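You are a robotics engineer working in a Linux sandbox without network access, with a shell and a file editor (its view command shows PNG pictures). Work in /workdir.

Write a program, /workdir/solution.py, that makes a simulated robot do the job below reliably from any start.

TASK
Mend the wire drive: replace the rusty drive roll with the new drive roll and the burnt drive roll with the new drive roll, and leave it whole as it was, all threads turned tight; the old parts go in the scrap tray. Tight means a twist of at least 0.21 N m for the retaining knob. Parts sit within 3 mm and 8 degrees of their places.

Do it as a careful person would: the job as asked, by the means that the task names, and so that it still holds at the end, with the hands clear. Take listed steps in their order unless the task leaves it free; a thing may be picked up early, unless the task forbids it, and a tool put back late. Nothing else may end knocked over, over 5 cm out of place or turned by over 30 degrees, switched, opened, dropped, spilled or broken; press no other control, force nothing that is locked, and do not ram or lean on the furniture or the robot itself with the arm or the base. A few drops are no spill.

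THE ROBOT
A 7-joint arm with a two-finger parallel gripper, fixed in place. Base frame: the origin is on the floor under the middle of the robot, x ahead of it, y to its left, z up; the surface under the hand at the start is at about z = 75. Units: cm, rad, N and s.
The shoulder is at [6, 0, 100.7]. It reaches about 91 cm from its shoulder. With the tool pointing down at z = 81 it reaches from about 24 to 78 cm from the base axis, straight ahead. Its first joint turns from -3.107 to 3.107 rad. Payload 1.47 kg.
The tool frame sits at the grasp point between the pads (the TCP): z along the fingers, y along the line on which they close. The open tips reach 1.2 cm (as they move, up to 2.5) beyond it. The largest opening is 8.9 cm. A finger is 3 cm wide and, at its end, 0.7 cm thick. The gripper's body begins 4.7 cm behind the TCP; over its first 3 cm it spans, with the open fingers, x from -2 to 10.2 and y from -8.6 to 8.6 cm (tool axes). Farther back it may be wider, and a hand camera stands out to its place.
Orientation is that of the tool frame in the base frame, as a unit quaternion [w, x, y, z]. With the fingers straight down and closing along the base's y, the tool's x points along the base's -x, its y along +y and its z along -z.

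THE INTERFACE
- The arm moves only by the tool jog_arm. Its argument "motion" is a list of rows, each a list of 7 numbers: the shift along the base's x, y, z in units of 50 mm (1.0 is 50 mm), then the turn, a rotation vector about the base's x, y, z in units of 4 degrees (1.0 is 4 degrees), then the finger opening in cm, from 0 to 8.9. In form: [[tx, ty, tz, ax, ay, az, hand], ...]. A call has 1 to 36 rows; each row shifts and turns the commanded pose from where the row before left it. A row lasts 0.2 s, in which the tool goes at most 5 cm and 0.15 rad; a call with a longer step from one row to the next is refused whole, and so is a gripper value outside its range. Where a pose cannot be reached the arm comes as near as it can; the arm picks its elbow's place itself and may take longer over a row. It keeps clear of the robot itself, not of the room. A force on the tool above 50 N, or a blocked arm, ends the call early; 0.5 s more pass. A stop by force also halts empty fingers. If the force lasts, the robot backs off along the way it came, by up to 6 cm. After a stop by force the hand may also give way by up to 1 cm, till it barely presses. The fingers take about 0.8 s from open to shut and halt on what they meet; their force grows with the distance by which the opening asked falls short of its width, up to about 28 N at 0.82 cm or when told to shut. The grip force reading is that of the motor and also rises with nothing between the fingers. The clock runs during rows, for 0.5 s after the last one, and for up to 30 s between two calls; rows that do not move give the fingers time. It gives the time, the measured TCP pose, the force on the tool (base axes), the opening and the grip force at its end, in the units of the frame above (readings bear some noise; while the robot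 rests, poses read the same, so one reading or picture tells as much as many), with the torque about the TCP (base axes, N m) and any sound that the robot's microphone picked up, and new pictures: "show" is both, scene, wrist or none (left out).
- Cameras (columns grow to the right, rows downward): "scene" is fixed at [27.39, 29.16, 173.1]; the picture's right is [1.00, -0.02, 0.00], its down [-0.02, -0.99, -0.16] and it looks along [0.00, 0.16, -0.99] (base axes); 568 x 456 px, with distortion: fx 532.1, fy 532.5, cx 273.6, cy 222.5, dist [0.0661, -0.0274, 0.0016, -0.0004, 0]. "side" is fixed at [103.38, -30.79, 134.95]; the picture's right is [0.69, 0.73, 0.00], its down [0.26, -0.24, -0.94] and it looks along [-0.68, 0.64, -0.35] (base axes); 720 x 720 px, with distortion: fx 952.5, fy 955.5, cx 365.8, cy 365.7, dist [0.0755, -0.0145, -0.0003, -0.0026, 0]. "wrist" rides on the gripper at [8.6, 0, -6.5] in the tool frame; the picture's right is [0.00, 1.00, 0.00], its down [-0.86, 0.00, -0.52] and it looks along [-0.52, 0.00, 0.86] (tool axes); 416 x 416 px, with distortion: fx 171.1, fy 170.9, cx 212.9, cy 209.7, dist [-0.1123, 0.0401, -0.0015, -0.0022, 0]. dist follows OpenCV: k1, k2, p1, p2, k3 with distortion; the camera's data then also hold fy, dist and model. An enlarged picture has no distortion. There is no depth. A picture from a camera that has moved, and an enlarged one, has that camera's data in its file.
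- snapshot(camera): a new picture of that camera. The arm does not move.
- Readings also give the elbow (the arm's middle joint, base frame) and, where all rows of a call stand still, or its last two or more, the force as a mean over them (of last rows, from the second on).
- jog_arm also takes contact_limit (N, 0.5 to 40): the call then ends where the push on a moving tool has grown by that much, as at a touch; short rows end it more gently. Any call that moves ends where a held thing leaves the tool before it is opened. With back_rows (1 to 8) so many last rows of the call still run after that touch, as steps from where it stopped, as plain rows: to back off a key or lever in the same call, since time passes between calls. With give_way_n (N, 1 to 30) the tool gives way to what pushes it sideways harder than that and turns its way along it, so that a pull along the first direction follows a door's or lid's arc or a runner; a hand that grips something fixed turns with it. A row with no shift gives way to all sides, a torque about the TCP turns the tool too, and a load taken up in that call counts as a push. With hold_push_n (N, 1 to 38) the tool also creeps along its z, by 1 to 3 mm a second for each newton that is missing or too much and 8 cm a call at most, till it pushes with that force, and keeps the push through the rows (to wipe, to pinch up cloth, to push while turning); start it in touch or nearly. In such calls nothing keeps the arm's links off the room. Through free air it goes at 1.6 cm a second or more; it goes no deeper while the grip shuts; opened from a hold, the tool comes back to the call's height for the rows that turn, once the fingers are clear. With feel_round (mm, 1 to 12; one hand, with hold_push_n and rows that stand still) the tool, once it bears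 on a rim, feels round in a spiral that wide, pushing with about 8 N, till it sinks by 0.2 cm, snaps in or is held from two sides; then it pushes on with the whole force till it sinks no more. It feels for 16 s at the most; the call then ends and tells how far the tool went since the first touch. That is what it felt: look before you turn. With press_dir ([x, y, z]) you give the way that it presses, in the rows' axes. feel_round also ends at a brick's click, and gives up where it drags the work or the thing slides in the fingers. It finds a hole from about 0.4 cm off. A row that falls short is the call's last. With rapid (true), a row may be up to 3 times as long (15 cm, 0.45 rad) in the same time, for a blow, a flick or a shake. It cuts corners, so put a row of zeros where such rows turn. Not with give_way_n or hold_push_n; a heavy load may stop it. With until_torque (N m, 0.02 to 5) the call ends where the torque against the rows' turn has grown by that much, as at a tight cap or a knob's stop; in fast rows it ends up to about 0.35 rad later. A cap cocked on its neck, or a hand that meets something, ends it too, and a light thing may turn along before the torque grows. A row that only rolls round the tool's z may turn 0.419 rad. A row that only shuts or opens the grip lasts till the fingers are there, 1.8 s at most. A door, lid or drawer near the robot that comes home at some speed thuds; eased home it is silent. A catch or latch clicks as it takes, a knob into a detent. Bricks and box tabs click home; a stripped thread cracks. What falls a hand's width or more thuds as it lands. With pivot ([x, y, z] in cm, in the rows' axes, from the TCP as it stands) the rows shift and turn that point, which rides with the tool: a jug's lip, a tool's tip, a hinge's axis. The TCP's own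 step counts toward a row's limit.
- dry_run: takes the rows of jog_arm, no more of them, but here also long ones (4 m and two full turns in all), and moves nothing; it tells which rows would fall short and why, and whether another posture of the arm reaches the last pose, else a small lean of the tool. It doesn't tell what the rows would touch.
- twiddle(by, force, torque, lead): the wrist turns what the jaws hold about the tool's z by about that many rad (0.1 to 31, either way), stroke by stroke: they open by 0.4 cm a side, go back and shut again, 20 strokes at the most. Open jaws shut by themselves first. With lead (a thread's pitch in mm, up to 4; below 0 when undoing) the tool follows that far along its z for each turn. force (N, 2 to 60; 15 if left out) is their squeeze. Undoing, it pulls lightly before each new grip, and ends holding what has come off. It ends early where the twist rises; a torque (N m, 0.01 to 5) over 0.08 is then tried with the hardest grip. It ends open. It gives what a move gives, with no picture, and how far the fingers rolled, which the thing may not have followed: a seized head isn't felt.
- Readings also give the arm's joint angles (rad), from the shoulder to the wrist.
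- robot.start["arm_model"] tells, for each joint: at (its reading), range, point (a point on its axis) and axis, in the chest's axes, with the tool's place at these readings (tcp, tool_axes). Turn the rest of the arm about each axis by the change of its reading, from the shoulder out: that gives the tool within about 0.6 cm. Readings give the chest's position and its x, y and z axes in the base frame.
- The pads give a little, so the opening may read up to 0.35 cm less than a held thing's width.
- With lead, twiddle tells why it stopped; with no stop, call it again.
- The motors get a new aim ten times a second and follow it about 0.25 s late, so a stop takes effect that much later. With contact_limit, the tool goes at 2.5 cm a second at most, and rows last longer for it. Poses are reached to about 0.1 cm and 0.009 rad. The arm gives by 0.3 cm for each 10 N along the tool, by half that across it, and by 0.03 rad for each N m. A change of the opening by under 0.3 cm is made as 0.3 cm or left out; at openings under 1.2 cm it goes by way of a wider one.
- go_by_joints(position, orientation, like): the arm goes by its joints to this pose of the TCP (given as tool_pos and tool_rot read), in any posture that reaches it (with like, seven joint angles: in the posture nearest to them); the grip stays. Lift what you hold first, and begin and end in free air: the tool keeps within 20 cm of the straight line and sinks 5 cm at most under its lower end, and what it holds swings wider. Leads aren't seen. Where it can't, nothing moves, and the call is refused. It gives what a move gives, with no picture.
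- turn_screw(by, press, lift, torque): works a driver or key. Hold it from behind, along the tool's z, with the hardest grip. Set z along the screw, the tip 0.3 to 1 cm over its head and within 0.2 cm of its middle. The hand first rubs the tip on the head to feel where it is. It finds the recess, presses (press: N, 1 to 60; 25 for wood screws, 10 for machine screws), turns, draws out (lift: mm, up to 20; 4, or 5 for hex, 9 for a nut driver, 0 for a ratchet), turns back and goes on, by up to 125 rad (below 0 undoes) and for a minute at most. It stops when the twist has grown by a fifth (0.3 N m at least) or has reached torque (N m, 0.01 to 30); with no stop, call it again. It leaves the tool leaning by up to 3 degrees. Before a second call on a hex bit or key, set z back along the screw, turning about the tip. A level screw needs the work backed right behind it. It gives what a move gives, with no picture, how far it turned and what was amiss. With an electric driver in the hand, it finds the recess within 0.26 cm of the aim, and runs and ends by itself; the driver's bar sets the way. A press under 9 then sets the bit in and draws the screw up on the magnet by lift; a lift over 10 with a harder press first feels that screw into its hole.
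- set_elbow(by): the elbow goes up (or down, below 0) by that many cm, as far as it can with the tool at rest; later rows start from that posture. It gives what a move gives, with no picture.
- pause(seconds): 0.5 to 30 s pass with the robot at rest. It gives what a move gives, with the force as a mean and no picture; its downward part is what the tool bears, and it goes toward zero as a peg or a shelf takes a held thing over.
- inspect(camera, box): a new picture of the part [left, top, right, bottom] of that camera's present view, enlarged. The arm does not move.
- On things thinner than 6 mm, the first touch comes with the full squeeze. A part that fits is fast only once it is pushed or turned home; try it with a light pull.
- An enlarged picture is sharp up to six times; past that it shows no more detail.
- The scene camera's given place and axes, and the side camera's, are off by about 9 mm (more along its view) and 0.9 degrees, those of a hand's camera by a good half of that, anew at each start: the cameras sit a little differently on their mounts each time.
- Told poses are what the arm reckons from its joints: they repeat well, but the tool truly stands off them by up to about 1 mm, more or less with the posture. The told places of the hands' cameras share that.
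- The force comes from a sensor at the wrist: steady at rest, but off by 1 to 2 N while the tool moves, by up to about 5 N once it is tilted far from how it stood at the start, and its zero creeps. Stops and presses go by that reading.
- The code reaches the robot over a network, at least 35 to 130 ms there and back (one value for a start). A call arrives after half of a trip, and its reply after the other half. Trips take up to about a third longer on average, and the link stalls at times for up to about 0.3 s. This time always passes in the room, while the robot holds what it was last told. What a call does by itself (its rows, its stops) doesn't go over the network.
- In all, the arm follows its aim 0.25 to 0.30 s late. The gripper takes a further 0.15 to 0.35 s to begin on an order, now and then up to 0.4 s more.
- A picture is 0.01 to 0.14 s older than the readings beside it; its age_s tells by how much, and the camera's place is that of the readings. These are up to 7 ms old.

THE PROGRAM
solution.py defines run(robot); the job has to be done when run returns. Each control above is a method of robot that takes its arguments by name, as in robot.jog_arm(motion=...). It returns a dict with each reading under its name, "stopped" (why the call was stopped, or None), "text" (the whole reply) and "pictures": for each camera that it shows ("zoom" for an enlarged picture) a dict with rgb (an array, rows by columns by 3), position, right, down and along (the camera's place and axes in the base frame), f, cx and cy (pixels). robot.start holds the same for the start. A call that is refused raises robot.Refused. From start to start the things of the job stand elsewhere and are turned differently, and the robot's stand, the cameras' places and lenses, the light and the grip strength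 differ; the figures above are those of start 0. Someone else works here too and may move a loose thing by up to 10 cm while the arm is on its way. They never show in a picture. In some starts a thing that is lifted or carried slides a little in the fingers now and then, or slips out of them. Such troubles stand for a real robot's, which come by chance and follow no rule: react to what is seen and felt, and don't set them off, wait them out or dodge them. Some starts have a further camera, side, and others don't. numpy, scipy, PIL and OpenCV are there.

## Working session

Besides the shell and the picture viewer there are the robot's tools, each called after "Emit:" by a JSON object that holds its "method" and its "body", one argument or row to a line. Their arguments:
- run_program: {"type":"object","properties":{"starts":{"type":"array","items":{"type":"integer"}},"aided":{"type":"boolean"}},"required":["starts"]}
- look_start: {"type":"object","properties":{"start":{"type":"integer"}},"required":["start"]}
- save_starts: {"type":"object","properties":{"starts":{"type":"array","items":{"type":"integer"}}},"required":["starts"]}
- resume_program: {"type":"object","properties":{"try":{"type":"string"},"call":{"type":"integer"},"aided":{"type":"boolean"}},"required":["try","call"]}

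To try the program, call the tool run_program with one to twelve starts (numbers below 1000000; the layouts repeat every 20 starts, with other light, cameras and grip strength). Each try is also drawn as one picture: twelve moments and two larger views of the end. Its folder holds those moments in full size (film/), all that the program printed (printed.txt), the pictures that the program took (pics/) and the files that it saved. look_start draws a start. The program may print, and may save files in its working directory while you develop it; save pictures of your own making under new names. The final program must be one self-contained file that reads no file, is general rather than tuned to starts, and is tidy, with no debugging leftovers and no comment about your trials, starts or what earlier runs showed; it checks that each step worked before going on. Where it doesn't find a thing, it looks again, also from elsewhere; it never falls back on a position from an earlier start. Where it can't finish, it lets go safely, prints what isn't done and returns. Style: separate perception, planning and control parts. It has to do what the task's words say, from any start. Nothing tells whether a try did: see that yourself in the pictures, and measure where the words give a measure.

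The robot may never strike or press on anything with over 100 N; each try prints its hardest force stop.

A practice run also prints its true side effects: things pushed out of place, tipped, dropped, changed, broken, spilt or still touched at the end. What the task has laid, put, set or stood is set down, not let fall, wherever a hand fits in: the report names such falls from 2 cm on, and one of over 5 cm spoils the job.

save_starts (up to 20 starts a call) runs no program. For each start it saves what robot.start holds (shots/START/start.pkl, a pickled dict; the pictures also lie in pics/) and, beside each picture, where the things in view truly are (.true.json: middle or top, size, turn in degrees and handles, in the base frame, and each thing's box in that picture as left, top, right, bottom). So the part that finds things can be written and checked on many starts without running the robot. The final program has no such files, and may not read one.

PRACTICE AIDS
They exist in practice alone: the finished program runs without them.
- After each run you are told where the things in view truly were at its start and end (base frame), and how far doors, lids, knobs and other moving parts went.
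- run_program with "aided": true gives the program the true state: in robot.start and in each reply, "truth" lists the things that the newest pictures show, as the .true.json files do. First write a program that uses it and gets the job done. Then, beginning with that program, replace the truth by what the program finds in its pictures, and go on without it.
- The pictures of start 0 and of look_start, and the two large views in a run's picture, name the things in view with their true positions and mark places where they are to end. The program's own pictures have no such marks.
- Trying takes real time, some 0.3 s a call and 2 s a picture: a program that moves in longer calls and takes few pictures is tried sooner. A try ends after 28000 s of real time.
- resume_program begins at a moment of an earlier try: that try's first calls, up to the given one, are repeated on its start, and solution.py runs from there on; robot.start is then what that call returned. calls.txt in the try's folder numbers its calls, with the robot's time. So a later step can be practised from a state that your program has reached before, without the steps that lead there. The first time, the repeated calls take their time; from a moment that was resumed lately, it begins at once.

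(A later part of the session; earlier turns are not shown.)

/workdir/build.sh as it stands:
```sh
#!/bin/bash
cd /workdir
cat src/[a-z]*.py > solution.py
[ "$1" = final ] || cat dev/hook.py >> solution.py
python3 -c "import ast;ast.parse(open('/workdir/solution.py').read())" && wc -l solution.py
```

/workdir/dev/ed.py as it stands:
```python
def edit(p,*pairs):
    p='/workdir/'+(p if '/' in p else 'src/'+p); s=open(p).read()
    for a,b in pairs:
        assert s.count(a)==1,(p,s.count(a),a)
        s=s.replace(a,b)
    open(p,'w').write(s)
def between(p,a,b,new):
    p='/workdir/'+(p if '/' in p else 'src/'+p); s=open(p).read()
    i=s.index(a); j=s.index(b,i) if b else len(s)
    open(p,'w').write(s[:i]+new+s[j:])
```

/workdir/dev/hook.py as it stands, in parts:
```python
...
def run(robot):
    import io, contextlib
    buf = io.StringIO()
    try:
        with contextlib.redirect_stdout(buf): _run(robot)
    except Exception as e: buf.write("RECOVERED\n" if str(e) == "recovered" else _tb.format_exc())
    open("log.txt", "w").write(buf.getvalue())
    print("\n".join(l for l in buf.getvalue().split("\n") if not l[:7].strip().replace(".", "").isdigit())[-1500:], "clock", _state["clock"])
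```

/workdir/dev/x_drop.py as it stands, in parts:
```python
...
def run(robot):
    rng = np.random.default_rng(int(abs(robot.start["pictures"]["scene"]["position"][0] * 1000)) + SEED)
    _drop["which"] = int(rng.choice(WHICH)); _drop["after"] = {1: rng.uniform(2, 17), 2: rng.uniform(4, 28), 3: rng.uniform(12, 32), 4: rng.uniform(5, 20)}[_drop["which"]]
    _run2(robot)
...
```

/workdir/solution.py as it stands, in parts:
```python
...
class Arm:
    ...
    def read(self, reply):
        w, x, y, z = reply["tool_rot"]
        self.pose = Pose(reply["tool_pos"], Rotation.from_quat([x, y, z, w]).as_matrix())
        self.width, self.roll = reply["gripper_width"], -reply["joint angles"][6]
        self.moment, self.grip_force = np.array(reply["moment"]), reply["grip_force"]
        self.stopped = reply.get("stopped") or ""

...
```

```bash
cd /workdir && grep -v "text\|fit_part" runs/020_start9/log.txt | cut -c1-170 | awk 'NR>28' | awk '/mount_roll/{exit} {print}' | head -110
```

```text
  41.7    arm [31.45 50.21 90.85 y90.2 t0.1] w 3.92 g 0.0 F [0.1, 0.0, -0.1] Mz 0.0 j7 -0.592 
  43.3    arm [27.21 52.24 89.31 y90.1 t0.2] w 3.92 g 0.0 F [0.1, 0.1, -0.1] Mz 0.0 j7 -0.52 
  44.9    arm [27.22 52.27 89.02 y90.1 t0.2] w 3.92 g 0.0 F [0.0, -0.1, 0.0] Mz 0.0 j7 -0.52 
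  44.9    fit_drive v15 [31.42 52.22 80.88 y0.0 t0.2] 1.00 0.1s
  46.9    arm [27.25 52.31 88.27 y90.1 t0.2] w 3.92 g 0.0 F [0.0, 0.0, 0.2] Mz 0.01 j7 -0.524 
  51.5    arm [27.27 52.23 85.57 y90.1 t0.2] w 3.92 g 0.0 F [0.1, 0.2, -0.1] Mz 0.0 j7 -0.536 
 119.8    arm [27.27 52.25 85.91 y-130.1 t0.1] w 4.43 g 0.1 F [-0.1, 0.3, 0.0] Mz -0.01 j7 -2.574 
 182.0    arm [27.28 52.27 86.26 y-100.0 t0.2] w 4.43 g 0.0 F [-0.1, 0.1, -0.1] Mz -0.02 j7 -2.976 
 242.3    arm [27.33 52.25 87.02 y-100.4 t0.6] w 2.99 g 28.0 F [-0.1, 0.1, -0.4] Mz -0.02 j7 -2.962 it has come off its thread and is still held
 244.7    arm [27.32 52.23 87.81 y-100.4 t0.7] w 2.99 g 16.9 F [-0.1, 0.1, -0.5] Mz -0.01 j7 -2.969 
 244.7 > park retaining knob 
 244.7    plan_setting_down v15 [31.46 57.60 83.88 y70.0 t0.1] part [31.42 57.62 80.66 y-20.1 t0.0] room 0.27 0.1s
 251.3    arm [31.50 57.72 87.28 y70.2 t0.2] w 2.99 g 17.0 F [-0.2, -0.1, -0.4] Mz -0.01 j7 0.059 
 252.7    arm [31.51 57.71 87.28 y70.2 t0.2] w 2.99 g 17.5 F [-0.2, 0.1, -0.3] Mz -0.02 j7 0.059 
 252.7    fit_drive v16 [31.43 52.24 80.90 y-0.1 t0.2] 1.00 0.1s
 252.7    fit_held v17 [0.03 -0.06 3.36 y92.3 t0.9] 0.78 0.2s
 252.7    plan_setting_down v17 [31.46 57.63 84.05 y70.0 t0.9] part [31.44 57.64 80.68 y-22.3 t0.0] room 0.29 0.1s
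 252.7 > lower retaining knob 
 254.9    arm [31.45 57.64 86.97 y70.2 t0.7] w 2.99 g 17.2 F [-0.3, 0.0, -0.4] Mz -0.01 j7 0.068 
 256.9    arm [31.46 57.65 86.01 y70.2 t0.7] w 2.99 g 17.7 F [-0.2, 0.0, -0.3] Mz -0.01 j7 0.072 
 261.6    arm [31.48 57.69 84.24 y70.2 t0.7] w 2.99 g 17.7 F [-0.4, 0.0, 0.3] Mz 0.0 j7 0.077 stopped in row 21: the force on the tool changed by as much as was asked; th
 263.0    arm [31.49 57.69 84.24 y70.2 t0.7] w 3.64 g 0.0 F [-0.4, 0.0, -0.1] Mz -0.01 j7 0.077 
 264.9    arm [31.47 57.66 86.70 y70.2 t0.7] w 3.64 g 0.0 F [-0.4, 0.0, -0.3] Mz -0.01 j7 0.07 
 266.7    arm [31.42 57.72 89.36 y70.2 t0.7] w 3.64 g 0.1 F [-0.3, 0.0, -0.3] Mz -0.01 j7 0.063 
 266.7 > scrap_roll rusty drive roll -4.2
 268.7    arm [31.47 50.23 90.84 y89.8 t0.5] w 3.64 g 0.1 F [-0.3, -0.1, -0.2] Mz -0.01 j7 -0.339 
 268.7    fit_drive v18 [31.43 52.23 80.90 y0.1 t0.2] 1.00 0.1s
 270.3    arm [31.48 50.24 90.83 y89.8 t0.5] w 4.82 g 0.1 F [-0.2, 0.0, -0.1] Mz -0.01 j7 -0.339 
 271.9    arm [27.26 51.88 89.43 y90.0 t0.4] w 4.82 g 0.0 F [-0.3, 0.1, -0.1] Mz -0.01 j7 -0.25 
 274.7    arm [27.24 51.88 87.20 y90.0 t0.4] w 4.82 g 0.1 F [-0.3, 0.1, -0.1] Mz -0.02 j7 -0.239 
 274.7    fit_drive v19 [31.43 52.24 80.90 y-0.0 t0.2] 1.00 0.1s
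 277.5    arm [27.26 51.88 85.32 y90.0 t0.4] w 4.82 g 0.1 F [-0.3, 0.0, -0.1] Mz -0.02 j7 -0.229 
 280.6    arm [27.26 51.88 83.61 y90.0 t0.6] w 4.82 g 0.0 F [-0.1, 0.2, -0.1] Mz -0.01 j7 -0.218 
 282.5    arm [27.27 51.89 83.63 y90.0 t0.6] w 3.92 g 16.7 F [-0.1, 0.3, 0.0] Mz -0.01 j7 -0.218 
 285.9    arm [27.23 51.87 86.01 y90.0 t0.5] w 3.56 g 0.2 F [-0.2, 0.1, -0.3] Mz -0.01 j7 -0.232 stopped in row 16: the held thing left the tool; the commanded pose is no
the rusty drive roll slipped out of the fingers; trying again
 287.8    arm [27.24 51.94 88.51 y90.0 t0.4] w 3.56 g 0.0 F [-0.1, 0.0, -0.3] Mz 0.0 j7 -0.244 
 289.2    arm [27.22 51.90 89.32 y90.0 t0.6] w 3.56 g 0.1 F [-0.2, 0.1, -0.2] Mz -0.01 j7 -0.248 
 289.2 > scrap_roll rusty drive roll -4.2
 289.2 > look_at_tray
 292.2    arm [48.74 50.90 89.37 y90.0 t0.3] w 3.56 g 0.0 F [-0.2, -0.1, -0.1] Mz -0.01 j7 -0.576 
 292.2    spot_tray v20 [48.86 56.14 75.10 y0.0 t0.0] 0.94 0.1s
 292.2 > find rusty drive roll
 295.2    arm [31.37 49.19 92.98 y90.0 t0.2] w 3.56 g 0.0 F [-0.1, 0.2, 0.0] Mz -0.01 j7 -0.365 
 297.0    arm [31.37 49.19 92.98 y90.0 t0.2] w 8.89 g 0.2 F [-0.1, -0.1, -0.1] Mz -0.02 j7 -0.365 
 297.0    spot_changes v21 (v9) (25.9,50.7) (30.8,58.4) 0.1s
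 299.1    arm [26.90 45.89 91.77 y90.0 t0.2] w 8.89 g 0.1 F [-0.1, 0.1, -0.1] Mz -0.01 j7 -0.354 
 300.8    arm [30.92 45.91 91.79 y90.0 t0.1] w 8.89 g 0.0 F [-0.2, 0.1, -0.1] Mz -0.01 j7 -0.408 
 302.9    arm [22.92 45.94 91.80 y90.0 t0.1] w 8.89 g 0.1 F [-0.3, -0.1, -0.2] Mz -0.02 j7 -0.293 
 304.8    arm [26.85 42.39 91.84 y90.0 t0.2] w 8.89 g 0.0 F [-0.4, 0.2, 0.0] Mz -0.01 j7 -0.428 
 306.7    arm [26.88 49.39 91.77 y90.0 t0.2] w 8.89 g 0.1 F [-0.2, 0.0, 0.0] Mz -0.01 j7 -0.286 
 306.7    fallen? drive roll v22 [26.92, 51.88, 81.8]
 306.7    fit_fallen v26 [27.27 52.21 80.93 y-0.7 t1.0] 0.92 12.0s
 306.7    roll_state v26 rusty[1.35 0.95 0.7 ] 0.0s
 306.7 > pick rusty drive roll
 306.7    plan_grasp v26 [27.27 51.81 83.66 y90.0 t0.0] held [0.40 0.00 2.73 y90.7 t0.0] room 0.63 0.3s
 320.6    arm [26.88 49.38 91.76 y90.0 t0.2] w 4.9 g 0.0 F [-0.1, 0.0, 0.1] Mz -0.02 j7 -0.286 
 322.2    arm [27.28 51.84 89.38 y90.0 t0.2] w 4.9 g 0.1 F [-0.1, 0.0, 0.0] Mz -0.01 j7 -0.243 
 324.6    arm [27.25 51.86 87.65 y90.0 t0.2] w 4.9 g 0.0 F [-0.2, -0.1, 0.2] Mz -0.01 j7 -0.234 
 327.6    arm [27.27 51.83 85.32 y90.0 t0.1] w 4.9 g 0.0 F [-0.1, 0.2, 0.2] Mz -0.02 j7 -0.225 
 330.6    arm [27.28 51.84 83.63 y90.0 t0.3] w 4.9 g 0.1 F [-0.2, -0.1, 0.0] Mz -0.02 j7 -0.215 
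 332.7    arm [27.28 51.85 83.62 y90.0 t0.1] w 3.96 g 16.8 F [-0.1, 0.0, 0.3] Mz -0.01 j7 -0.213 
 332.7 > look_at_tray
 334.5    arm [27.29 51.87 86.10 y90.0 t0.3] w 3.96 g 16.2 F [-0.3, 0.0, -0.9] Mz -0.02 j7 -0.229 
 336.5    arm [27.33 51.85 89.41 y90.0 t0.3] w 3.96 g 15.7 F [-0.2, -0.2, -0.9] Mz -0.02 j7 -0.246 
 339.5    arm [48.89 51.13 89.37 y89.9 t0.2] w 3.96 g 16.0 F [-0.5, -0.1, -0.9] Mz -0.01 j7 -0.567 
 339.5    spot_tray v28 [48.96 56.06 75.10 y0.0 t0.0] 0.91 0.2s
 339.5    fit_held v29 [0.38 -0.03 2.71 y90.8 t0.3] 0.89 0.1s
 339.5    plan_setting_down v29 [48.50 58.65 78.31 y20.0 t4.0] part [48.96 58.96 75.63 y-70.8 t3.7] room 0.72 0.2s
 339.5 > lower rusty drive roll 
 343.6    arm [48.16 58.20 89.43 y20.1 t4.9] w 3.96 g 16.3 F [-0.3, -0.2, -0.8] Mz -0.01 j7 0.641 
 350.4    arm [48.53 58.71 81.33 y20.1 t4.0] w 3.96 g 16.4 F [-0.3, -0.2, -0.8] Mz -0.01 j7 0.644 
 352.4    arm [48.52 58.72 80.29 y20.1 t4.0] w 3.96 g 16.1 F [-0.4, -0.3, -0.8] Mz -0.01 j7 0.644 
 357.6    arm [48.54 58.77 78.32 y20.1 t4.0] w 3.96 g 16.8 F [-0.3, 0.0, 0.7] Mz -0.01 j7 0.646 stopped in row 23: the force on the tool changed by as much as was asked; 
 359.0    arm [48.54 58.76 78.32 y20.1 t4.0] w 4.68 g 0.0 F [-0.3, -0.1, 0.1] Mz -0.01 j7 0.646 
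 359.0 > look_at_tray
 360.8    arm [48.38 58.61 80.84 y20.1 t4.0] w 4.68 g 0.1 F [-0.4, 0.0, 0.1] Mz 0.0 j7 0.646 
 363.9    arm [48.04 58.12 89.39 y20.1 t5.1] w 4.68 g 0.1 F [-0.2, 0.0, 0.1] Mz -0.02 j7 0.641 
 367.3    arm [48.90 51.13 89.34 y89.8 t0.2] w 4.68 g 0.0 F [-0.4, 0.0, 0.1] Mz -0.02 j7 -0.572 
 367.3    spot_tray v30 [48.93 56.07 75.10 y0.0 t0.0] 0.87 0.2s
 367.3 > find rusty drive roll
 369.1    arm [48.93 54.06 89.49 y89.8 t0.2] w 4.68 g 0.1 F [-0.3, 0.0, 0.3] Mz -0.01 j7 -0.562 
 369.1    spot_rounds v31 0.78@(49.0,59.0,76.5) 0.39@(47.3,61.5,76.5) 0.1s
 369.1    spot_rounds v31 0.48@(49.0,59.3,81.5) 0.37@(49.8,54.6,81.5) 0.1s
 369.1    fit_standing v32 [48.94 58.93 75.51 y-10.3 t1.8] 0.96 0.1s
 369.1    roll_state v32 rusty[1.36 0.95 0.69] 0.0s
```

View /workdir/runs/020_start9/film.png

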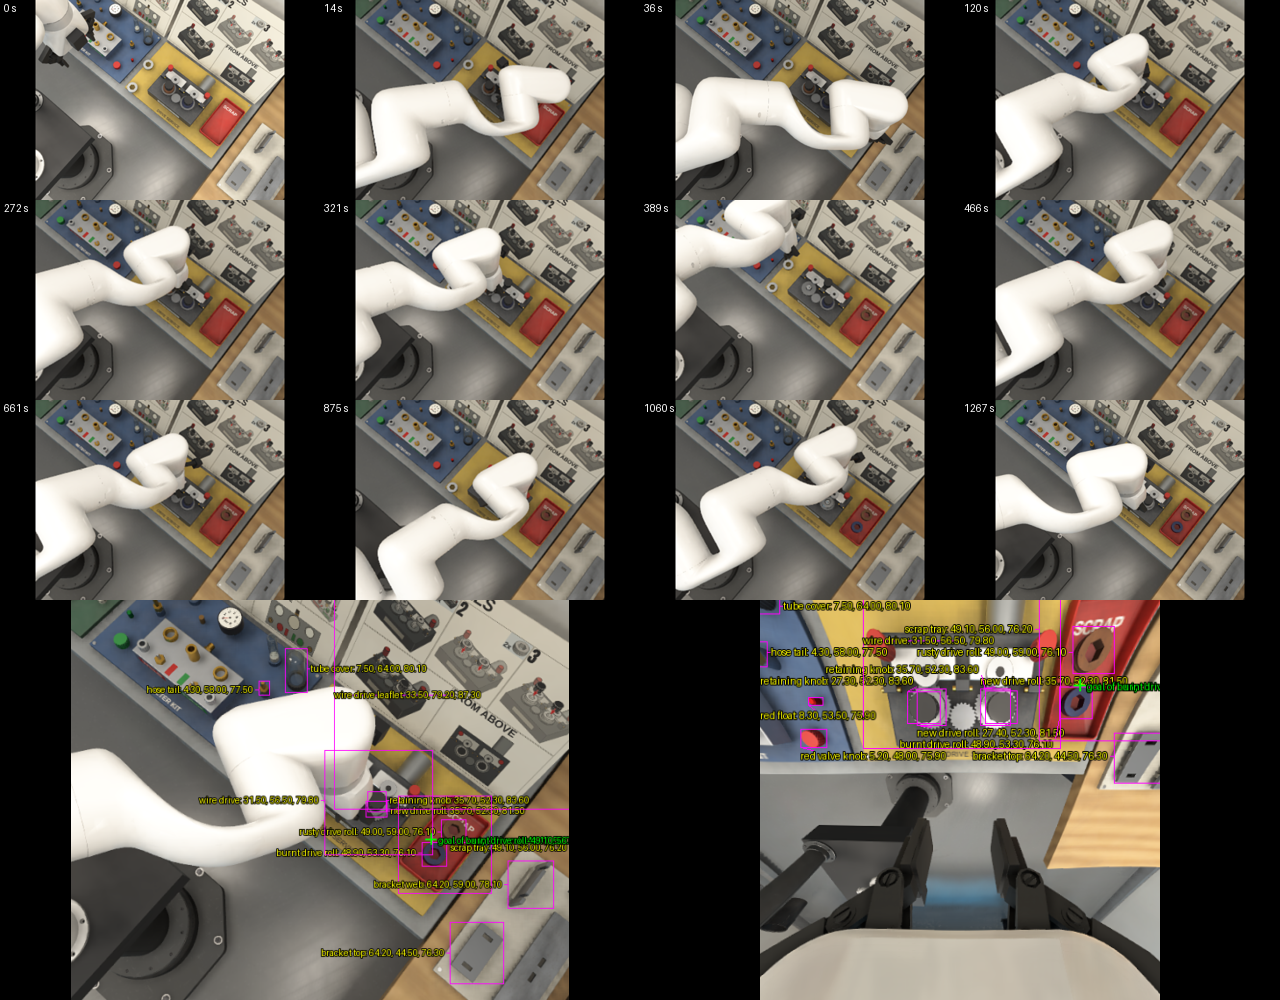

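```bash
cd /workdir && python3 - <<'E'
exec(open('/workdir/dev/ed.py').read())
edit('dev/x_drop.py',("{1: rng.uniform(2, 17), 2: rng.uniform(4, 28), 3: rng.uniform(12, 32), 4: rng.uniform(5, 20)}","{1: rng.uniform(1, 9), 2: rng.uniform(3, 27), 3: rng.uniform(4, 32), 4: rng.uniform(2, 11)}"))
edit('dev/hook.py',('''if not l[:7].strip().replace(".", "").isdigit())[-1500:]''','''if not l[:7].strip().replace(".", "").isdigit())[-900:]'''))
E
cat > drop.sh <<'E'
#!/bin/bash
cd /workdir; ./build.sh; cat dev/x_drop.py >> solution.py; echo "SEED, WHICH, STOP_AFTER = $1, $2, $3" >> solution.py
E
chmod +x drop.sh; ./drop.sh 1 "[2,3]" '("scrap_roll","mount_roll")'
```

```text
1977 solution.py
```

Emit:
{"method": "run_program", "body": {
  "starts": [1,2,3,4,5,6,7,8]
}}

```text
start 1: the program ran to its end; ended at 1520 s after 463 calls; force stops 0; side effects: none; picture: runs/021_start1/film.png
truly, at the start (base frame, cm): new drive roll middle [3.8, 67.9, 75.7], turned 73.0 degrees; new drive roll middle [6.1, 57.8, 75.6], turned -159.0 degrees; retaining knob middle [22.3, 62.3, 83.6], turned 0.0 degrees; retaining knob middle [30.7, 62.3, 83.6], turned 0.0 degrees; rusty drive roll middle [22.3, 62.3, 81.5], turned 0.0 degrees; burnt drive roll middle [30.7, 62.3, 81.5], turned 0.0 degrees; scrap tray top [44.1, 66.0, 75.4], turned 0.0 degrees; wire drive middle [26.5, 66.5, 79.8], turned 0.0 degrees; red valve knob middle [0.2, 58.0, 75.9], turned 0.0 degrees; red float middle [3.3, 63.5, 75.9], turned 0.0 degrees
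truly, at the end (base frame, cm): new drive roll middle [22.3, 62.3, 81.5], turned 60.0 degrees; new drive roll middle [30.7, 62.3, 81.5], turned -60.0 degrees; retaining knob middle [22.3, 62.3, 83.6], turned 15.0 degrees; retaining knob middle [30.7, 62.3, 83.6], turned -25.0 degrees; rusty drive roll middle [43.0, 68.4, 76.1], turned -84.0 degrees; burnt drive roll middle [43.9, 62.0, 76.1], turned -1.0 degrees; scrap tray top [44.1, 66.0, 75.4], turned 0.0 degrees; wire drive middle [26.5, 66.5, 79.8], turned 0.0 degrees; scrap tray middle [44.1, 66.0, 76.2], turned 0.0 degrees; red float middle [3.3, 63.5, 75.9], turned 0.0 degrees; red valve knob middle [0.2, 58.0, 75.9], turned 0.0 degrees; tube cover middle [2.5, 74.0, 80.1], turned 0.0 degrees; hose tail middle [-0.7, 68.0, 77.5], turned 1.0 degrees; wire drive leaflet middle [28.8, 89.4, 87.3], turned 1.0 degrees; bracket top middle [59.2, 54.5, 76.3], turned 90.0 degrees; bracket web middle [59.2, 69.0, 78.1], turned 90.0 degrees
the rusty drive roll slipped out of the fingers; trying again
the fingers met something beside the drive roll; trying again
dropping new drive roll [-16.75 3.95 5.73 y63.4 t0.2]
the new drive roll slipped out of the fingers; trying again
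the retaining knob needs a new grip; trying again
the retaining knob needs a new grip; trying again
 clock 1520.2

start 2: the program ran to its end; ended at 4768 s after 2345 calls; force stops 0; side effects: wd roll on the floor; picture: runs/021_start2/film.png
truly, at the start (base frame, cm): new drive roll middle [2.0, 50.5, 75.7], turned -132.0 degrees; new drive roll middle [6.7, 64.8, 75.7], turned -130.0 degrees; retaining knob middle [17.3, 57.3, 83.6], turned 0.0 degrees; retaining knob middle [25.7, 57.3, 83.6], turned 0.0 degrees; rusty drive roll middle [17.3, 57.3, 81.5], turned 0.0 degrees; burnt drive roll middle [25.7, 57.3, 81.5], turned 0.0 degrees; scrap tray top [39.1, 61.0, 75.4], turned 0.0 degrees; bracket top middle [54.2, 49.5, 76.3], turned 90.0 degrees; bracket foot middle [63.2, 53.5, 76.3], turned 90.0 degrees; scrap tray middle [39.1, 61.0, 76.2], turned 0.0 degrees; bracket web middle [54.2, 64.0, 78.1], turned 90.0 degrees
truly, at the end (base frame, cm): new drive roll middle [11.7, 32.0, 0.7], turned -167.0 degrees; new drive roll middle [17.3, 57.3, 81.5], turned -60.0 degrees; retaining knob middle [17.3, 57.3, 83.6], turned -16.0 degrees; retaining knob middle [21.4, 62.8, 82.1], turned 21.0 degrees; rusty drive roll middle [39.1, 64.2, 76.1], turned 70.0 degrees; burnt drive roll middle [39.0, 58.3, 76.1], turned -60.0 degrees; scrap tray top [39.1, 61.0, 75.4], turned 0.0 degrees; wire drive middle [21.5, 61.5, 79.8], turned 0.0 degrees; scrap tray middle [39.1, 61.0, 76.2], turned 0.0 degrees; red float middle [-1.7, 58.5, 75.9], turned 0.0 degrees; red valve knob middle [-4.8, 53.0, 75.9], turned 0.0 degrees; tube cover middle [-2.5, 69.0, 80.1], turned 0.0 degrees; hose tail middle [-5.7, 63.0, 77.5], turned 0.0 degrees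; wire drive leaflet middle [23.5, 84.2, 87.3], turned 0.0 degrees; bracket top middle [54.2, 49.5, 76.3], turned 90.0 degrees; bracket web middle [54.2, 64.0, 78.1], turned 90.0 degrees
dropping new drive roll [-20.72 -9.58 0.90 y-11.7 t0.1]
the new drive roll slipped out of the fingers; trying again
the new drive roll was not found; trying again
the new drive roll was not found; trying again
the new drive roll was not found; trying again
the new drive roll was not found; trying again
the new drive roll was not found; trying again
the new drive roll was not found; trying again
the new drive roll was not found; trying again
Stopped: the new drive roll was not found. Not done: replacing the burnt drive roll, the last look at the scrap tray.
 clock 4767.8

start 3: the program ran to its end; ended at 1254 s after 327 calls; force stops 0; side effects: wd worn was dropped, not set down; picture: runs/021_start3/film.png
truly, at the start (base frame, cm): new drive roll middle [16.2, 46.9, 75.2], turned 46.0 degrees; new drive roll middle [9.3, 59.9, 75.7], turned -111.0 degrees; retaining knob middle [22.3, 57.3, 83.6], turned 0.0 degrees; retaining knob middle [30.7, 57.3, 83.6], turned 0.0 degrees; rusty drive roll middle [22.3, 57.3, 81.5], turned 0.0 degrees; burnt drive roll middle [30.7, 57.3, 81.5], turned 0.0 degrees; scrap tray top [44.1, 61.0, 75.4], turned 0.0 degrees; red valve knob middle [0.2, 53.0, 75.9], turned 0.0 degrees; red float middle [3.3, 58.5, 75.9], turned 0.0 degrees; hose tail middle [-0.7, 63.0, 77.5], turned 0.0 degrees; flow meter block middle [-15.0, 58.0, 78.3], turned 0.0 degrees; tube cover middle [2.5, 69.0, 80.1], turned 0.0 degrees; flow tube middle [-4.0, 69.8, 79.2], turned 0.0 degrees; pressure gauge middle [-15.0, 69.5, 77.5],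 turned 0.0 degrees; wire drive middle [26.5, 61.5, 79.8], turned 0.0 degrees
truly, at the end (base frame, cm): new drive roll middle [30.8, 57.3, 81.5], turned 60.0 degrees; new drive roll middle [22.3, 57.3, 81.5], turned 0.0 degrees; retaining knob middle [22.3, 57.3, 83.6], turned 32.0 degrees; retaining knob middle [30.7, 57.3, 83.6], turned 30.0 degrees; rusty drive roll middle [47.7, 56.5, 77.2], turned 4.0 degrees; burnt drive roll middle [44.4, 63.6, 76.1], turned -70.0 degrees; scrap tray top [44.8, 60.9, 75.4], turned 4.0 degrees; wire drive middle [26.5, 61.5, 79.8], turned 0.0 degrees; scrap tray middle [44.8, 60.9, 76.2], turned 4.0 degrees; red float middle [3.3, 58.5, 75.9], turned 0.0 degrees; red valve knob middle [0.2, 53.0, 75.9], turned 0.0 degrees; tube cover middle [2.5, 69.0, 80.1], turned 0.0 degrees; hose tail middle [-0.7, 63.0, 77.5], turned 0.0 degrees; wire drive leaflet middle [28.5, 84.2, 87.3], turned 0.0 degrees; bracket top middle [59.2, 49.5, 76.3], turned 90.0 degrees; bracket web middle [59.2, 64.0, 78.1], turned 90.0 degrees
dropping rusty drive roll [15.15 -0.55 5.81 y0.0 t0.6]
the rusty drive roll slipped out of the fingers; trying again
 clock 1253.8

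start 4: the program ran to its end; ended at 1527 s after 466 calls; force stops 0; side effects: none; picture: runs/021_start4/film.png
truly, at the start (base frame, cm): new drive roll middle [11.1, 46.9, 75.7], turned 15.0 degrees; new drive roll middle [14.4, 55.5, 75.7], turned -88.0 degrees; retaining knob middle [27.3, 52.3, 83.6], turned 0.0 degrees; retaining knob middle [35.7, 52.3, 83.6], turned 0.0 degrees; rusty drive roll middle [27.3, 52.3, 81.5], turned 0.0 degrees; burnt drive roll middle [35.7, 52.3, 81.5], turned 0.0 degrees; scrap tray top [49.1, 56.0, 75.4], turned 0.0 degrees; wire drive middle [31.5, 56.5, 79.8], turned 0.0 degrees; red valve knob middle [5.2, 48.0, 75.9], turned 0.0 degrees; red float middle [8.3, 53.5, 75.9], turned 0.0 degrees; hose tail middle [4.3, 58.0, 77.5], turned 0.0 degrees; tube cover middle [7.5, 64.0, 80.1], turned 0.0 degrees
truly, at the end (base frame, cm): new drive roll middle [35.7, 52.3, 81.5], turned 60.0 degrees; new drive roll middle [27.3, 52.3, 81.5], turned -60.0 degrees; retaining knob middle [27.3, 52.3, 83.6], turned -7.0 degrees; retaining knob middle [35.7, 52.2, 83.6], turned -8.0 degrees; rusty drive roll middle [49.1, 58.9, 76.1], turned 70.0 degrees; burnt drive roll middle [48.9, 53.2, 76.1], turned -61.0 degrees; scrap tray top [49.1, 56.0, 75.4], turned 0.0 degrees; wire drive middle [31.5, 56.4, 79.8], turned 0.0 degrees; scrap tray middle [49.1, 56.0, 76.2], turned 0.0 degrees; red float middle [8.3, 53.5, 75.9], turned 0.0 degrees; red valve knob middle [5.2, 48.0, 75.9], turned 0.0 degrees; tube cover middle [7.5, 64.0, 80.1], turned 0.0 degrees; hose tail middle [4.3, 58.0, 77.5], turned 0.0 degrees; wire drive leaflet middle [33.5, 79.2, 87.3], turned 0.0 degrees; bracket top middle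 [64.2, 44.5, 76.3], turned 90.0 degrees; bracket web middle [64.2, 59.0, 78.1], turned 90.0 degrees
dropping new drive roll [-17.00 3.26 4.80 y-27.5 t0.1]
the new drive roll slipped out of the fingers; trying again
 clock 1526.9

start 5: the program ran to its end; ended at 1301 s after 348 calls; force stops 0; side effects: none; picture: runs/021_start5/film.png
truly, at the start (base frame, cm): new drive roll middle [16.0, 49.9, 75.7], turned 120.0 degrees; new drive roll middle [11.2, 62.8, 75.7], turned -21.0 degrees; retaining knob middle [27.3, 57.3, 83.6], turned 0.0 degrees; retaining knob middle [35.7, 57.3, 83.6], turned 0.0 degrees; rusty drive roll middle [27.3, 57.3, 81.5], turned 0.0 degrees; burnt drive roll middle [35.7, 57.3, 81.5], turned 0.0 degrees; scrap tray top [49.1, 61.0, 75.4], turned 0.0 degrees; flow meter block middle [-10.0, 58.0, 78.3], turned 0.0 degrees; red valve knob middle [5.2, 53.0, 75.9], turned 0.0 degrees; hose tail middle [4.3, 63.0, 77.5], turned 0.0 degrees; red float middle [8.3, 58.5, 75.9], turned 0.0 degrees; pressure gauge middle [-10.0, 69.5, 77.5], turned 0.0 degrees; flow tube middle [1.0, 69.8, 79.2], turned 0.0 degrees; tube cover middle [7.5, 69.0, 80.1], turned 0.0 degrees; sintered filter middle [-16.2, 67.0, 75.9], turned 0.0 degrees; flow tube middle [-21.0, 69.8, 79.2], turned 0.0 degrees
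truly, at the end (base frame, cm): new drive roll middle [35.7, 57.2, 81.5], turned -120.0 degrees; new drive roll middle [27.4, 57.3, 81.5], turned -120.0 degrees; retaining knob middle [27.3, 57.3, 83.6], turned -13.0 degrees; retaining knob middle [35.7, 57.3, 83.6], turned 19.0 degrees; rusty drive roll middle [48.7, 64.0, 76.1], turned -156.0 degrees; burnt drive roll middle [49.0, 58.3, 76.1], turned -60.0 degrees; scrap tray top [49.1, 61.0, 75.4], turned 0.0 degrees; wire drive middle [31.5, 61.5, 79.8], turned 0.0 degrees; scrap tray middle [49.1, 61.0, 76.2], turned 0.0 degrees; red float middle [8.3, 58.5, 75.9], turned 0.0 degrees; red valve knob middle [5.2, 53.0, 75.9], turned 0.0 degrees; tube cover middle [7.5, 69.0, 80.1], turned 0.0 degrees; hose tail middle [4.3, 63.0, 77.5], turned 0.0 degrees; wire drive leaflet middle [33.5, 84.2, 87.3], turned 0.0 degrees; bracket top middle [64.2, 49.5, 76.3], turned 90.0 degrees; bracket web middle [64.2, 64.0, 78.1], turned 90.0 degrees
dropping rusty drive roll [0.65 -0.28 5.89 y0.0 t0.4]
the rusty drive roll slipped out of the fingers; trying again
 clock 1301.3

start 6: the program ran to its end; ended at 1333 s after 391 calls; force stops 0; side effects: none; picture: runs/021_start6/film.png
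truly, at the start (base frame, cm): new drive roll middle [28.1, 29.1, 75.7], turned -46.0 degrees; new drive roll middle [32.0, 35.6, 75.5], turned 38.0 degrees; retaining knob middle [38.6, 21.2, 83.6], turned -45.0 degrees; retaining knob middle [44.5, 15.3, 83.6], turned -45.0 degrees; rusty drive roll middle [38.6, 21.2, 81.5], turned -45.0 degrees; burnt drive roll middle [44.5, 15.3, 81.5], turned -45.0 degrees; scrap tray top [56.6, 8.4, 75.4], turned -45.0 degrees; wire drive middle [44.5, 21.2, 79.8], turned -45.0 degrees; scrap tray middle [56.6, 8.4, 76.2], turned -45.0 degrees; red float middle [26.0, 35.5, 75.9], turned -45.0 degrees
truly, at the end (base frame, cm): new drive roll middle [38.6, 21.2, 81.5], turned 75.0 degrees; new drive roll middle [44.5, 15.3, 81.5], turned -45.0 degrees; retaining knob middle [38.6, 21.2, 83.6], turned 99.0 degrees; retaining knob middle [44.5, 15.3, 83.6], turned -59.0 degrees; rusty drive roll middle [58.9, 10.5, 76.1], turned -83.0 degrees; burnt drive roll middle [54.8, 6.5, 76.1], turned -99.0 degrees; scrap tray top [56.6, 8.4, 75.4], turned -45.0 degrees; wire drive middle [44.5, 21.2, 79.8], turned -45.0 degrees; scrap tray middle [56.6, 8.4, 76.2], turned -45.0 degrees; red float middle [26.0, 35.5, 75.9], turned -45.0 degrees; red valve knob middle [19.9, 33.8, 75.9], turned -45.0 degrees; tube cover middle [32.9, 43.5, 80.1], turned -45.0 degrees; hose tail middle [26.4, 41.5, 77.5], turned -45.0 degrees; wire drive leaflet middle [62.0, 35.8, 87.3], turned -45.0 degrees; bracket top middle [59.2, -10.4, 76.3], turned 45.0 degrees; bracket web middle [69.4, -0.1, 78.1], turned 45.0 degrees
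the rusty drive roll slipped out of the fingers; trying again
the new drive roll needs a new grip; trying again
 clock 1333.2

start 7: the program ran to its end; ended at 553 s after 184 calls; force stops 0; side effects: none; picture: runs/021_start7/film.png
truly, at the start (base frame, cm): new drive roll middle [14.5, 37.0, 75.3], turned -66.0 degrees; new drive roll middle [17.5, 54.9, 75.7], turned 91.0 degrees; retaining knob middle [27.3, 47.3, 83.6], turned 0.0 degrees; retaining knob middle [35.7, 47.3, 83.6], turned 0.0 degrees; rusty drive roll middle [27.3, 47.3, 81.5], turned 0.0 degrees; burnt drive roll middle [35.7, 47.3, 81.5], turned 0.0 degrees; scrap tray top [49.1, 51.0, 75.4], turned 0.0 degrees
truly, at the end (base frame, cm): new drive roll middle [14.5, 37.0, 75.3], turned -66.0 degrees; new drive roll middle [17.5, 54.9, 75.7], turned 91.0 degrees; retaining knob middle [31.6, 52.6, 82.1], turned -21.0 degrees; retaining knob middle [35.7, 47.3, 83.6], turned 0.0 degrees; rusty drive roll middle [23.7, 43.7, 80.7], turned 150.0 degrees; burnt drive roll middle [35.7, 47.3, 81.5], turned 0.0 degrees; scrap tray top [49.4, 51.0, 75.4], turned 1.0 degrees; wire drive middle [31.5, 51.5, 79.8], turned 0.0 degrees; scrap tray middle [49.4, 51.0, 76.2], turned 1.0 degrees; red float middle [8.3, 48.5, 75.9], turned 0.0 degrees; red valve knob middle [5.2, 43.0, 75.9], turned 0.0 degrees; tube cover middle [7.5, 59.0, 80.1], turned 0.0 degrees; hose tail middle [4.3, 53.0, 77.5], turned 0.0 degrees; wire drive leaflet middle [33.5, 74.2, 87.3], turned 0.0 degrees; bracket top middle [64.2, 39.5, 76.3], turned 90.0 degrees; bracket web middle [64.2, 54.0, 78.1], turned 90.0 degrees
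dropping rusty drive roll [12.69 -0.66 5.92 y-0.1 t0.6]
the rusty drive roll slipped out of the fingers; trying again
the hand met something on its way; trying again
the hand met something on its way; trying again
the hand met something on its way; trying again
the hand met something on its way; trying again
the hand met something on its way; trying again
the hand met something on its way; trying again
Stopped: the hand met something on its way. Not done: replacing the rusty drive roll, replacing the burnt drive roll, the last look at the scrap tray.
 clock 552.8

start 8: the program ran to its end; ended at 1449 s after 711 calls; force stops 0; side effects: wd worn on the floor; wd worn was dropped, not set down; picture: runs/021_start8/film.png
truly, at the start (base frame, cm): new drive roll middle [0.3, 42.9, 75.5], turned 170.0 degrees; new drive roll middle [1.9, 56.3, 75.7], turned -125.0 degrees; retaining knob middle [12.3, 52.3, 83.6], turned 0.0 degrees; retaining knob middle [20.7, 52.3, 83.6], turned 0.0 degrees; rusty drive roll middle [12.3, 52.3, 81.5], turned 0.0 degrees; burnt drive roll middle [20.7, 52.3, 81.5], turned 0.0 degrees; scrap tray top [34.1, 56.0, 75.4], turned 0.0 degrees; wire drive middle [16.5, 56.5, 79.8], turned 0.0 degrees; tube cover middle [-7.5, 64.0, 80.1], turned 0.0 degrees; red float middle [-6.7, 53.5, 75.9], turned 0.0 degrees; wire drive leaflet middle [18.5, 79.2, 87.3], turned 0.0 degrees; scrap tray middle [34.1, 56.0, 76.2], turned 0.0 degrees; red valve knob middle [-9.8, 48.0, 75.9], turned 0.0 degrees; hose tail middle [-10.7, 58.0, 77.5], turned 0.0 degrees; flow tube middle [-14.0, 64.8, 79.2], turned 0.0 degrees
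truly, at the end (base frame, cm): new drive roll middle [0.3, 42.9, 75.5], turned 170.0 degrees; new drive roll middle [1.9, 56.3, 75.7], turned -125.0 degrees; retaining knob middle [16.5, 57.6, 82.1], turned -158.0 degrees; retaining knob middle [20.7, 52.3, 83.6], turned 0.0 degrees; rusty drive roll middle [20.9, 48.0, 0.7], turned 44.0 degrees; burnt drive roll middle [20.7, 52.3, 81.5], turned 0.0 degrees; scrap tray top [34.1, 56.0, 75.4], turned 0.0 degrees; wire drive middle [16.5, 56.5, 79.8], turned 0.0 degrees; scrap tray middle [34.1, 56.0, 76.2], turned 0.0 degrees; red float middle [-6.7, 53.5, 75.9], turned 0.0 degrees; red valve knob middle [-9.8, 48.0, 75.9], turned 0.0 degrees; tube cover middle [-7.5, 64.0, 80.1], turned 0.0 degrees; hose tail middle [-10.7, 58.0, 77.5], turned 0.0 degrees; wire drive leaflet middle [18.5, 79.2, 87.3], turned 0.0 degrees; bracket top middle [49.2, 44.5, 76.3], turned 90.0 degrees; bracket web middle [49.2, 59.0, 78.1], turned 90.0 degrees
dropping rusty drive roll [0.59 -0.23 5.89 y0.0 t0.2]
the rusty drive roll slipped out of the fingers; trying again
the rusty drive roll was not found; trying again
the rusty drive roll was not found; trying again
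the rusty drive roll was not found; trying again
the rusty drive roll was not found; trying again
the arm fell short (out of reach); trying again
the arm fell short (out of reach); trying again
Stopped: the arm fell short (out of reach). Not done: replacing the rusty drive roll, replacing the burnt drive roll, the last look at the scrap tray.
 clock 1449.3
```

```bash
cd /workdir && show(){ grep -v "text\|fit_drive" runs/$1/log.txt | cut -c1-175 | grep -m$5 -B$3 -A$4 "$2"; }; echo ==1; show 021_start1 "rusty drive roll slipped" 4 0 1; grep -v "text\|fit_drive\|   arm" runs/021_start1/log.txt | cut -c1-150 | grep -A22 -m1 "rusty drive roll slipped"; show 021_start1 "fingers met" 3 0 1; echo; show 021_start1 "knob needs a new" 26 0 1 | grep -v "   arm"; echo ==6; show 021_start6 "rusty drive roll slipped" 4 0 1;  show 021_start6 "needs a new" 32 0 1 | head -22
```

```text
==1
 301.5    plan_setting_down v21 [43.06 68.41 78.50 y10.0 t16.0] part [43.82 69.19 75.93 y-80.3 t16.3] room 1.18 0.1s
 301.5 > lower rusty drive roll 
 306.1    arm [41.93 66.24 89.38 y10.2 t17.1] w 3.93 g 16.5 F [0.4, 0.2, -1.1] Mz 0.0 j7 0.929 
 309.7    arm [42.49 67.39 85.55 y10.2 t17.2] w 3.59 g 0.0 F [0.2, 0.6, 0.1] Mz -0.02 j7 0.929 stopped in row 15: the held thing left the tool; the commanded pose is now the m
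the rusty drive roll slipped out of the fingers; trying again
the rusty drive roll slipped out of the fingers; trying again
 313.3 > scrap_roll rusty drive roll -4.2
 313.3 > look_at_tray
 317.2    spot_tray v22 [43.88 66.16 74.97 y0.0 t0.0] 0.87 0.2s
 317.2 > find rusty drive roll
 321.2    spot_changes v23 (v10) (43.0,68.3) 0.1s
 340.6    fallen? drive roll v24 [42.94, 68.36, 76.47]
 340.6    fit_fallen v28 [43.01 68.30 75.36 y-23.3 t2.7] 0.88 10.3s
 340.6    roll_state v28 rusty[1.35 0.94 0.7 ] 0.0s
 340.6 > mount_roll new drive roll -4.2
 340.6 > find new drive roll
 340.6    spot_rounds v28 0.87@(3.2,68.1,76.4) 0.85@(5.9,57.9,76.4) 0.53@(21.4,64.8,76.4) 0.50@(1.8,74.1,76.4) 0.48@(-2.7,83.7,76.4) 0.46@(-3.2,80.7,7
 356.6    spot_rounds v29 0.81@(3.7,68.0,76.4) 0.44@(3.4,64.0,76.4) 0.1s
 356.6    spot_rounds v29 0.45@(3.4,68.3,81.4) 0.39@(1.6,62.1,81.4) 0.1s
 356.6    fit_standing v30 [3.76 67.90 75.03 y12.4 t0.5] 1.00 0.1s
 356.6    roll_state v30 new[1.02 1.   0.98] 0.0s
 356.6 > pick new drive roll
 366.8    raised_points v35 2469 2.7s
 366.8    plan_grasp v35 [3.53 67.57 77.76 y55.0 t0.0] held [0.40 0.00 2.73 y42.6 t0.0] room 0.26 0.9s
 380.9    fit_part v36 [3.80 67.91 75.01 y13.0 t0.2] 1.00 0.1s
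the fingers met something beside the drive roll; trying again
 391.2 > mount_roll new drive roll -4.2
 394.5    fit_part v38 [22.09 62.17 80.31 y0.4 t4.2] 0.25 0.0s
 380.9    fit_part v36 [3.80 67.91 75.01 y13.0 t0.2] 1.00 0.1s
 384.0    arm [3.62 67.57 79.45 y54.9 t0.3] w 4.84 g 0.1 F [0.4, 0.0, 0.0] Mz -0.01 j7 0.764 
 386.2    arm [3.65 67.60 78.74 y54.9 t0.3] w 4.84 g 0.1 F [0.8, -0.1, 0.4] Mz -0.01 j7 0.763 stopped in row 8: the force on the tool changed by as much as was asked; the comm
the fingers met something beside the drive roll; trying again

 556.3    is_black v80 True[0.35 0.34 0.33] 0.0s
 556.3 > pick retaining knob
 556.3    plan_grasp v80 [26.51 67.92 84.12 y55.0 t12.0] held [-1.04 -0.00 3.31 y54.9 t12.0] room 0.51 0.4s
 574.8    fit_part v81 [26.45 67.71 80.68 y0.2 t0.8] 0.77 0.0s
 583.2 > line_up retaining knob -4.2 2.15 1.0500000000000003
 583.2 > park retaining knob 
 583.2    plan_setting_down v81 [18.72 59.23 83.32 y50.0 t12.0] part [18.49 58.89 79.96 y-4.6 t0.0] room 1.04 0.0s
 592.4    fit_held v83 [-1.10 0.00 3.26 y58.1 t10.0] 0.70 1.0s
 592.4    plan_setting_down v83 [18.81 59.26 83.33 y50.0 t10.0] part [18.46 58.88 79.93 y-8.1 t0.0] room 1.01 0.0s
 592.4 > lower retaining knob 
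the retaining knob needs a new grip; trying again
==6
 272.4    arm [38.44 21.02 83.52 y44.4 t0.2] w 3.93 g 18.9 F [0.0, -0.2, 0.3] Mz 0.0 j7 -0.436 
 277.3    arm [38.43 21.00 86.83 y44.5 t0.2] w 3.93 g 18.8 F [0.0, -0.3, -0.7] Mz -0.02 j7 -0.511 
 277.3 > look_at_tray
 278.8    arm [38.50 20.99 89.46 y44.5 t0.2] w 3.57 g 0.0 F [0.0, -0.4, 0.4] Mz -0.01 j7 -0.548 stopped in row 6: the held thing left the tool; the commanded pose is now the m
the rusty drive roll slipped out of the fingers; trying again
 969.8    arm [24.98 34.29 93.39 y44.5 t0.3] w 4.68 g 0.0 F [-0.2, -0.9, -0.6] Mz -0.01 j7 0.166 
 971.6    arm [25.28 29.04 93.41 y44.5 t0.1] w 4.68 g 0.1 F [-0.4, -0.7, -0.9] Mz -0.01 j7 0.042 
 973.4    arm [30.28 33.91 93.42 y44.5 t0.1] w 4.68 g 0.1 F [-0.3, -0.8, -0.8] Mz 0.0 j7 0.106 
 973.4    raised_points v97 1870 2.6s
 973.4    plan_grasp v97 [31.53 36.18 77.78 y-49.6 t3.0] held [0.88 -0.00 3.03 y-87.2 t24.0] room 0.54 0.5s
 977.5    arm [30.32 33.97 93.42 y44.5 t0.1] w 5.0 g 0.1 F [-0.4, -0.9, -0.8] Mz -0.01 j7 0.108 
 981.5    arm [30.95 36.18 89.24 y-49.8 t3.0] w 5.0 g 0.1 F [-0.6, -0.8, -0.7] Mz 0.0 j7 1.885 
 987.6    arm [31.47 36.16 81.70 y-49.8 t3.0] w 5.0 g 0.0 F [-0.4, -0.9, -0.8] Mz 0.01 j7 2.019 
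 987.6    fit_part v98 [32.26 35.53 74.76 y37.1 t26.1] 0.98 0.0s
 990.5    arm [31.52 36.22 79.37 y-49.8 t3.0] w 5.0 g 0.0 F [-0.5, -0.9, -1.0] Mz 0.01 j7 2.073 
 993.5    arm [31.62 36.19 77.69 y-49.8 t3.0] w 5.0 g 0.1 F [-0.7, -0.9, -0.9] Mz 0.0 j7 2.112 
 995.1    arm [31.61 36.18 77.69 y-49.5 t3.0] w 3.97 g 18.8 F [-0.6, -1.0, -0.7] Mz 0.0 j7 2.105 
 995.1 > line_up new drive roll 4.2 0.0 3.2
 995.1 > park new drive roll 
 995.1    plan_setting_down v98 [44.95 9.84 82.93 y-80.0 t23.9] part [44.84 10.29 79.89 y7.0 t0.0] room 1.13 0.1s
 997.0    arm [31.62 36.16 80.09 y-49.5 t3.0] w 3.97 g 18.7 F [-0.6, -0.7, -1.6] Mz -0.01 j7 2.046 
1000.1    arm [31.07 36.30 89.15 y-49.5 t3.0] w 3.97 g 18.9 F [-0.7, -0.9, -1.8] Mz 0.0 j7 1.881 
1003.9    arm [45.22 8.54 89.10 y-79.9 t23.9] w 3.97 g 18.6 F [-0.6, -0.5, -1.6] Mz -0.05 j7 1.094 
1007.3    arm [45.05 9.80 86.40 y-79.9 t23.9] w 3.97 g 18.6 F [-0.6, -0.6, -1.6] Mz -0.05 j7 1.072 
1009.4    arm [45.26 8.73 88.63 y-79.7 t23.9] w 3.97 g 18.0 F [-0.5, -0.4, -1.7] Mz -0.04 j7 1.089 
1010.7    arm [45.29 8.61 89.11 y-79.7 t23.9] w 3.97 g 18.1 F [-0.5, -0.4, -1.7] Mz -0.05 j7 1.094 
1015.9    arm [40.34 16.94 90.74 y44.5 t0.2] w 3.97 g 18.2 F [-0.8, -0.8, -1.8] Mz 0.0 j7 -0.347 
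```

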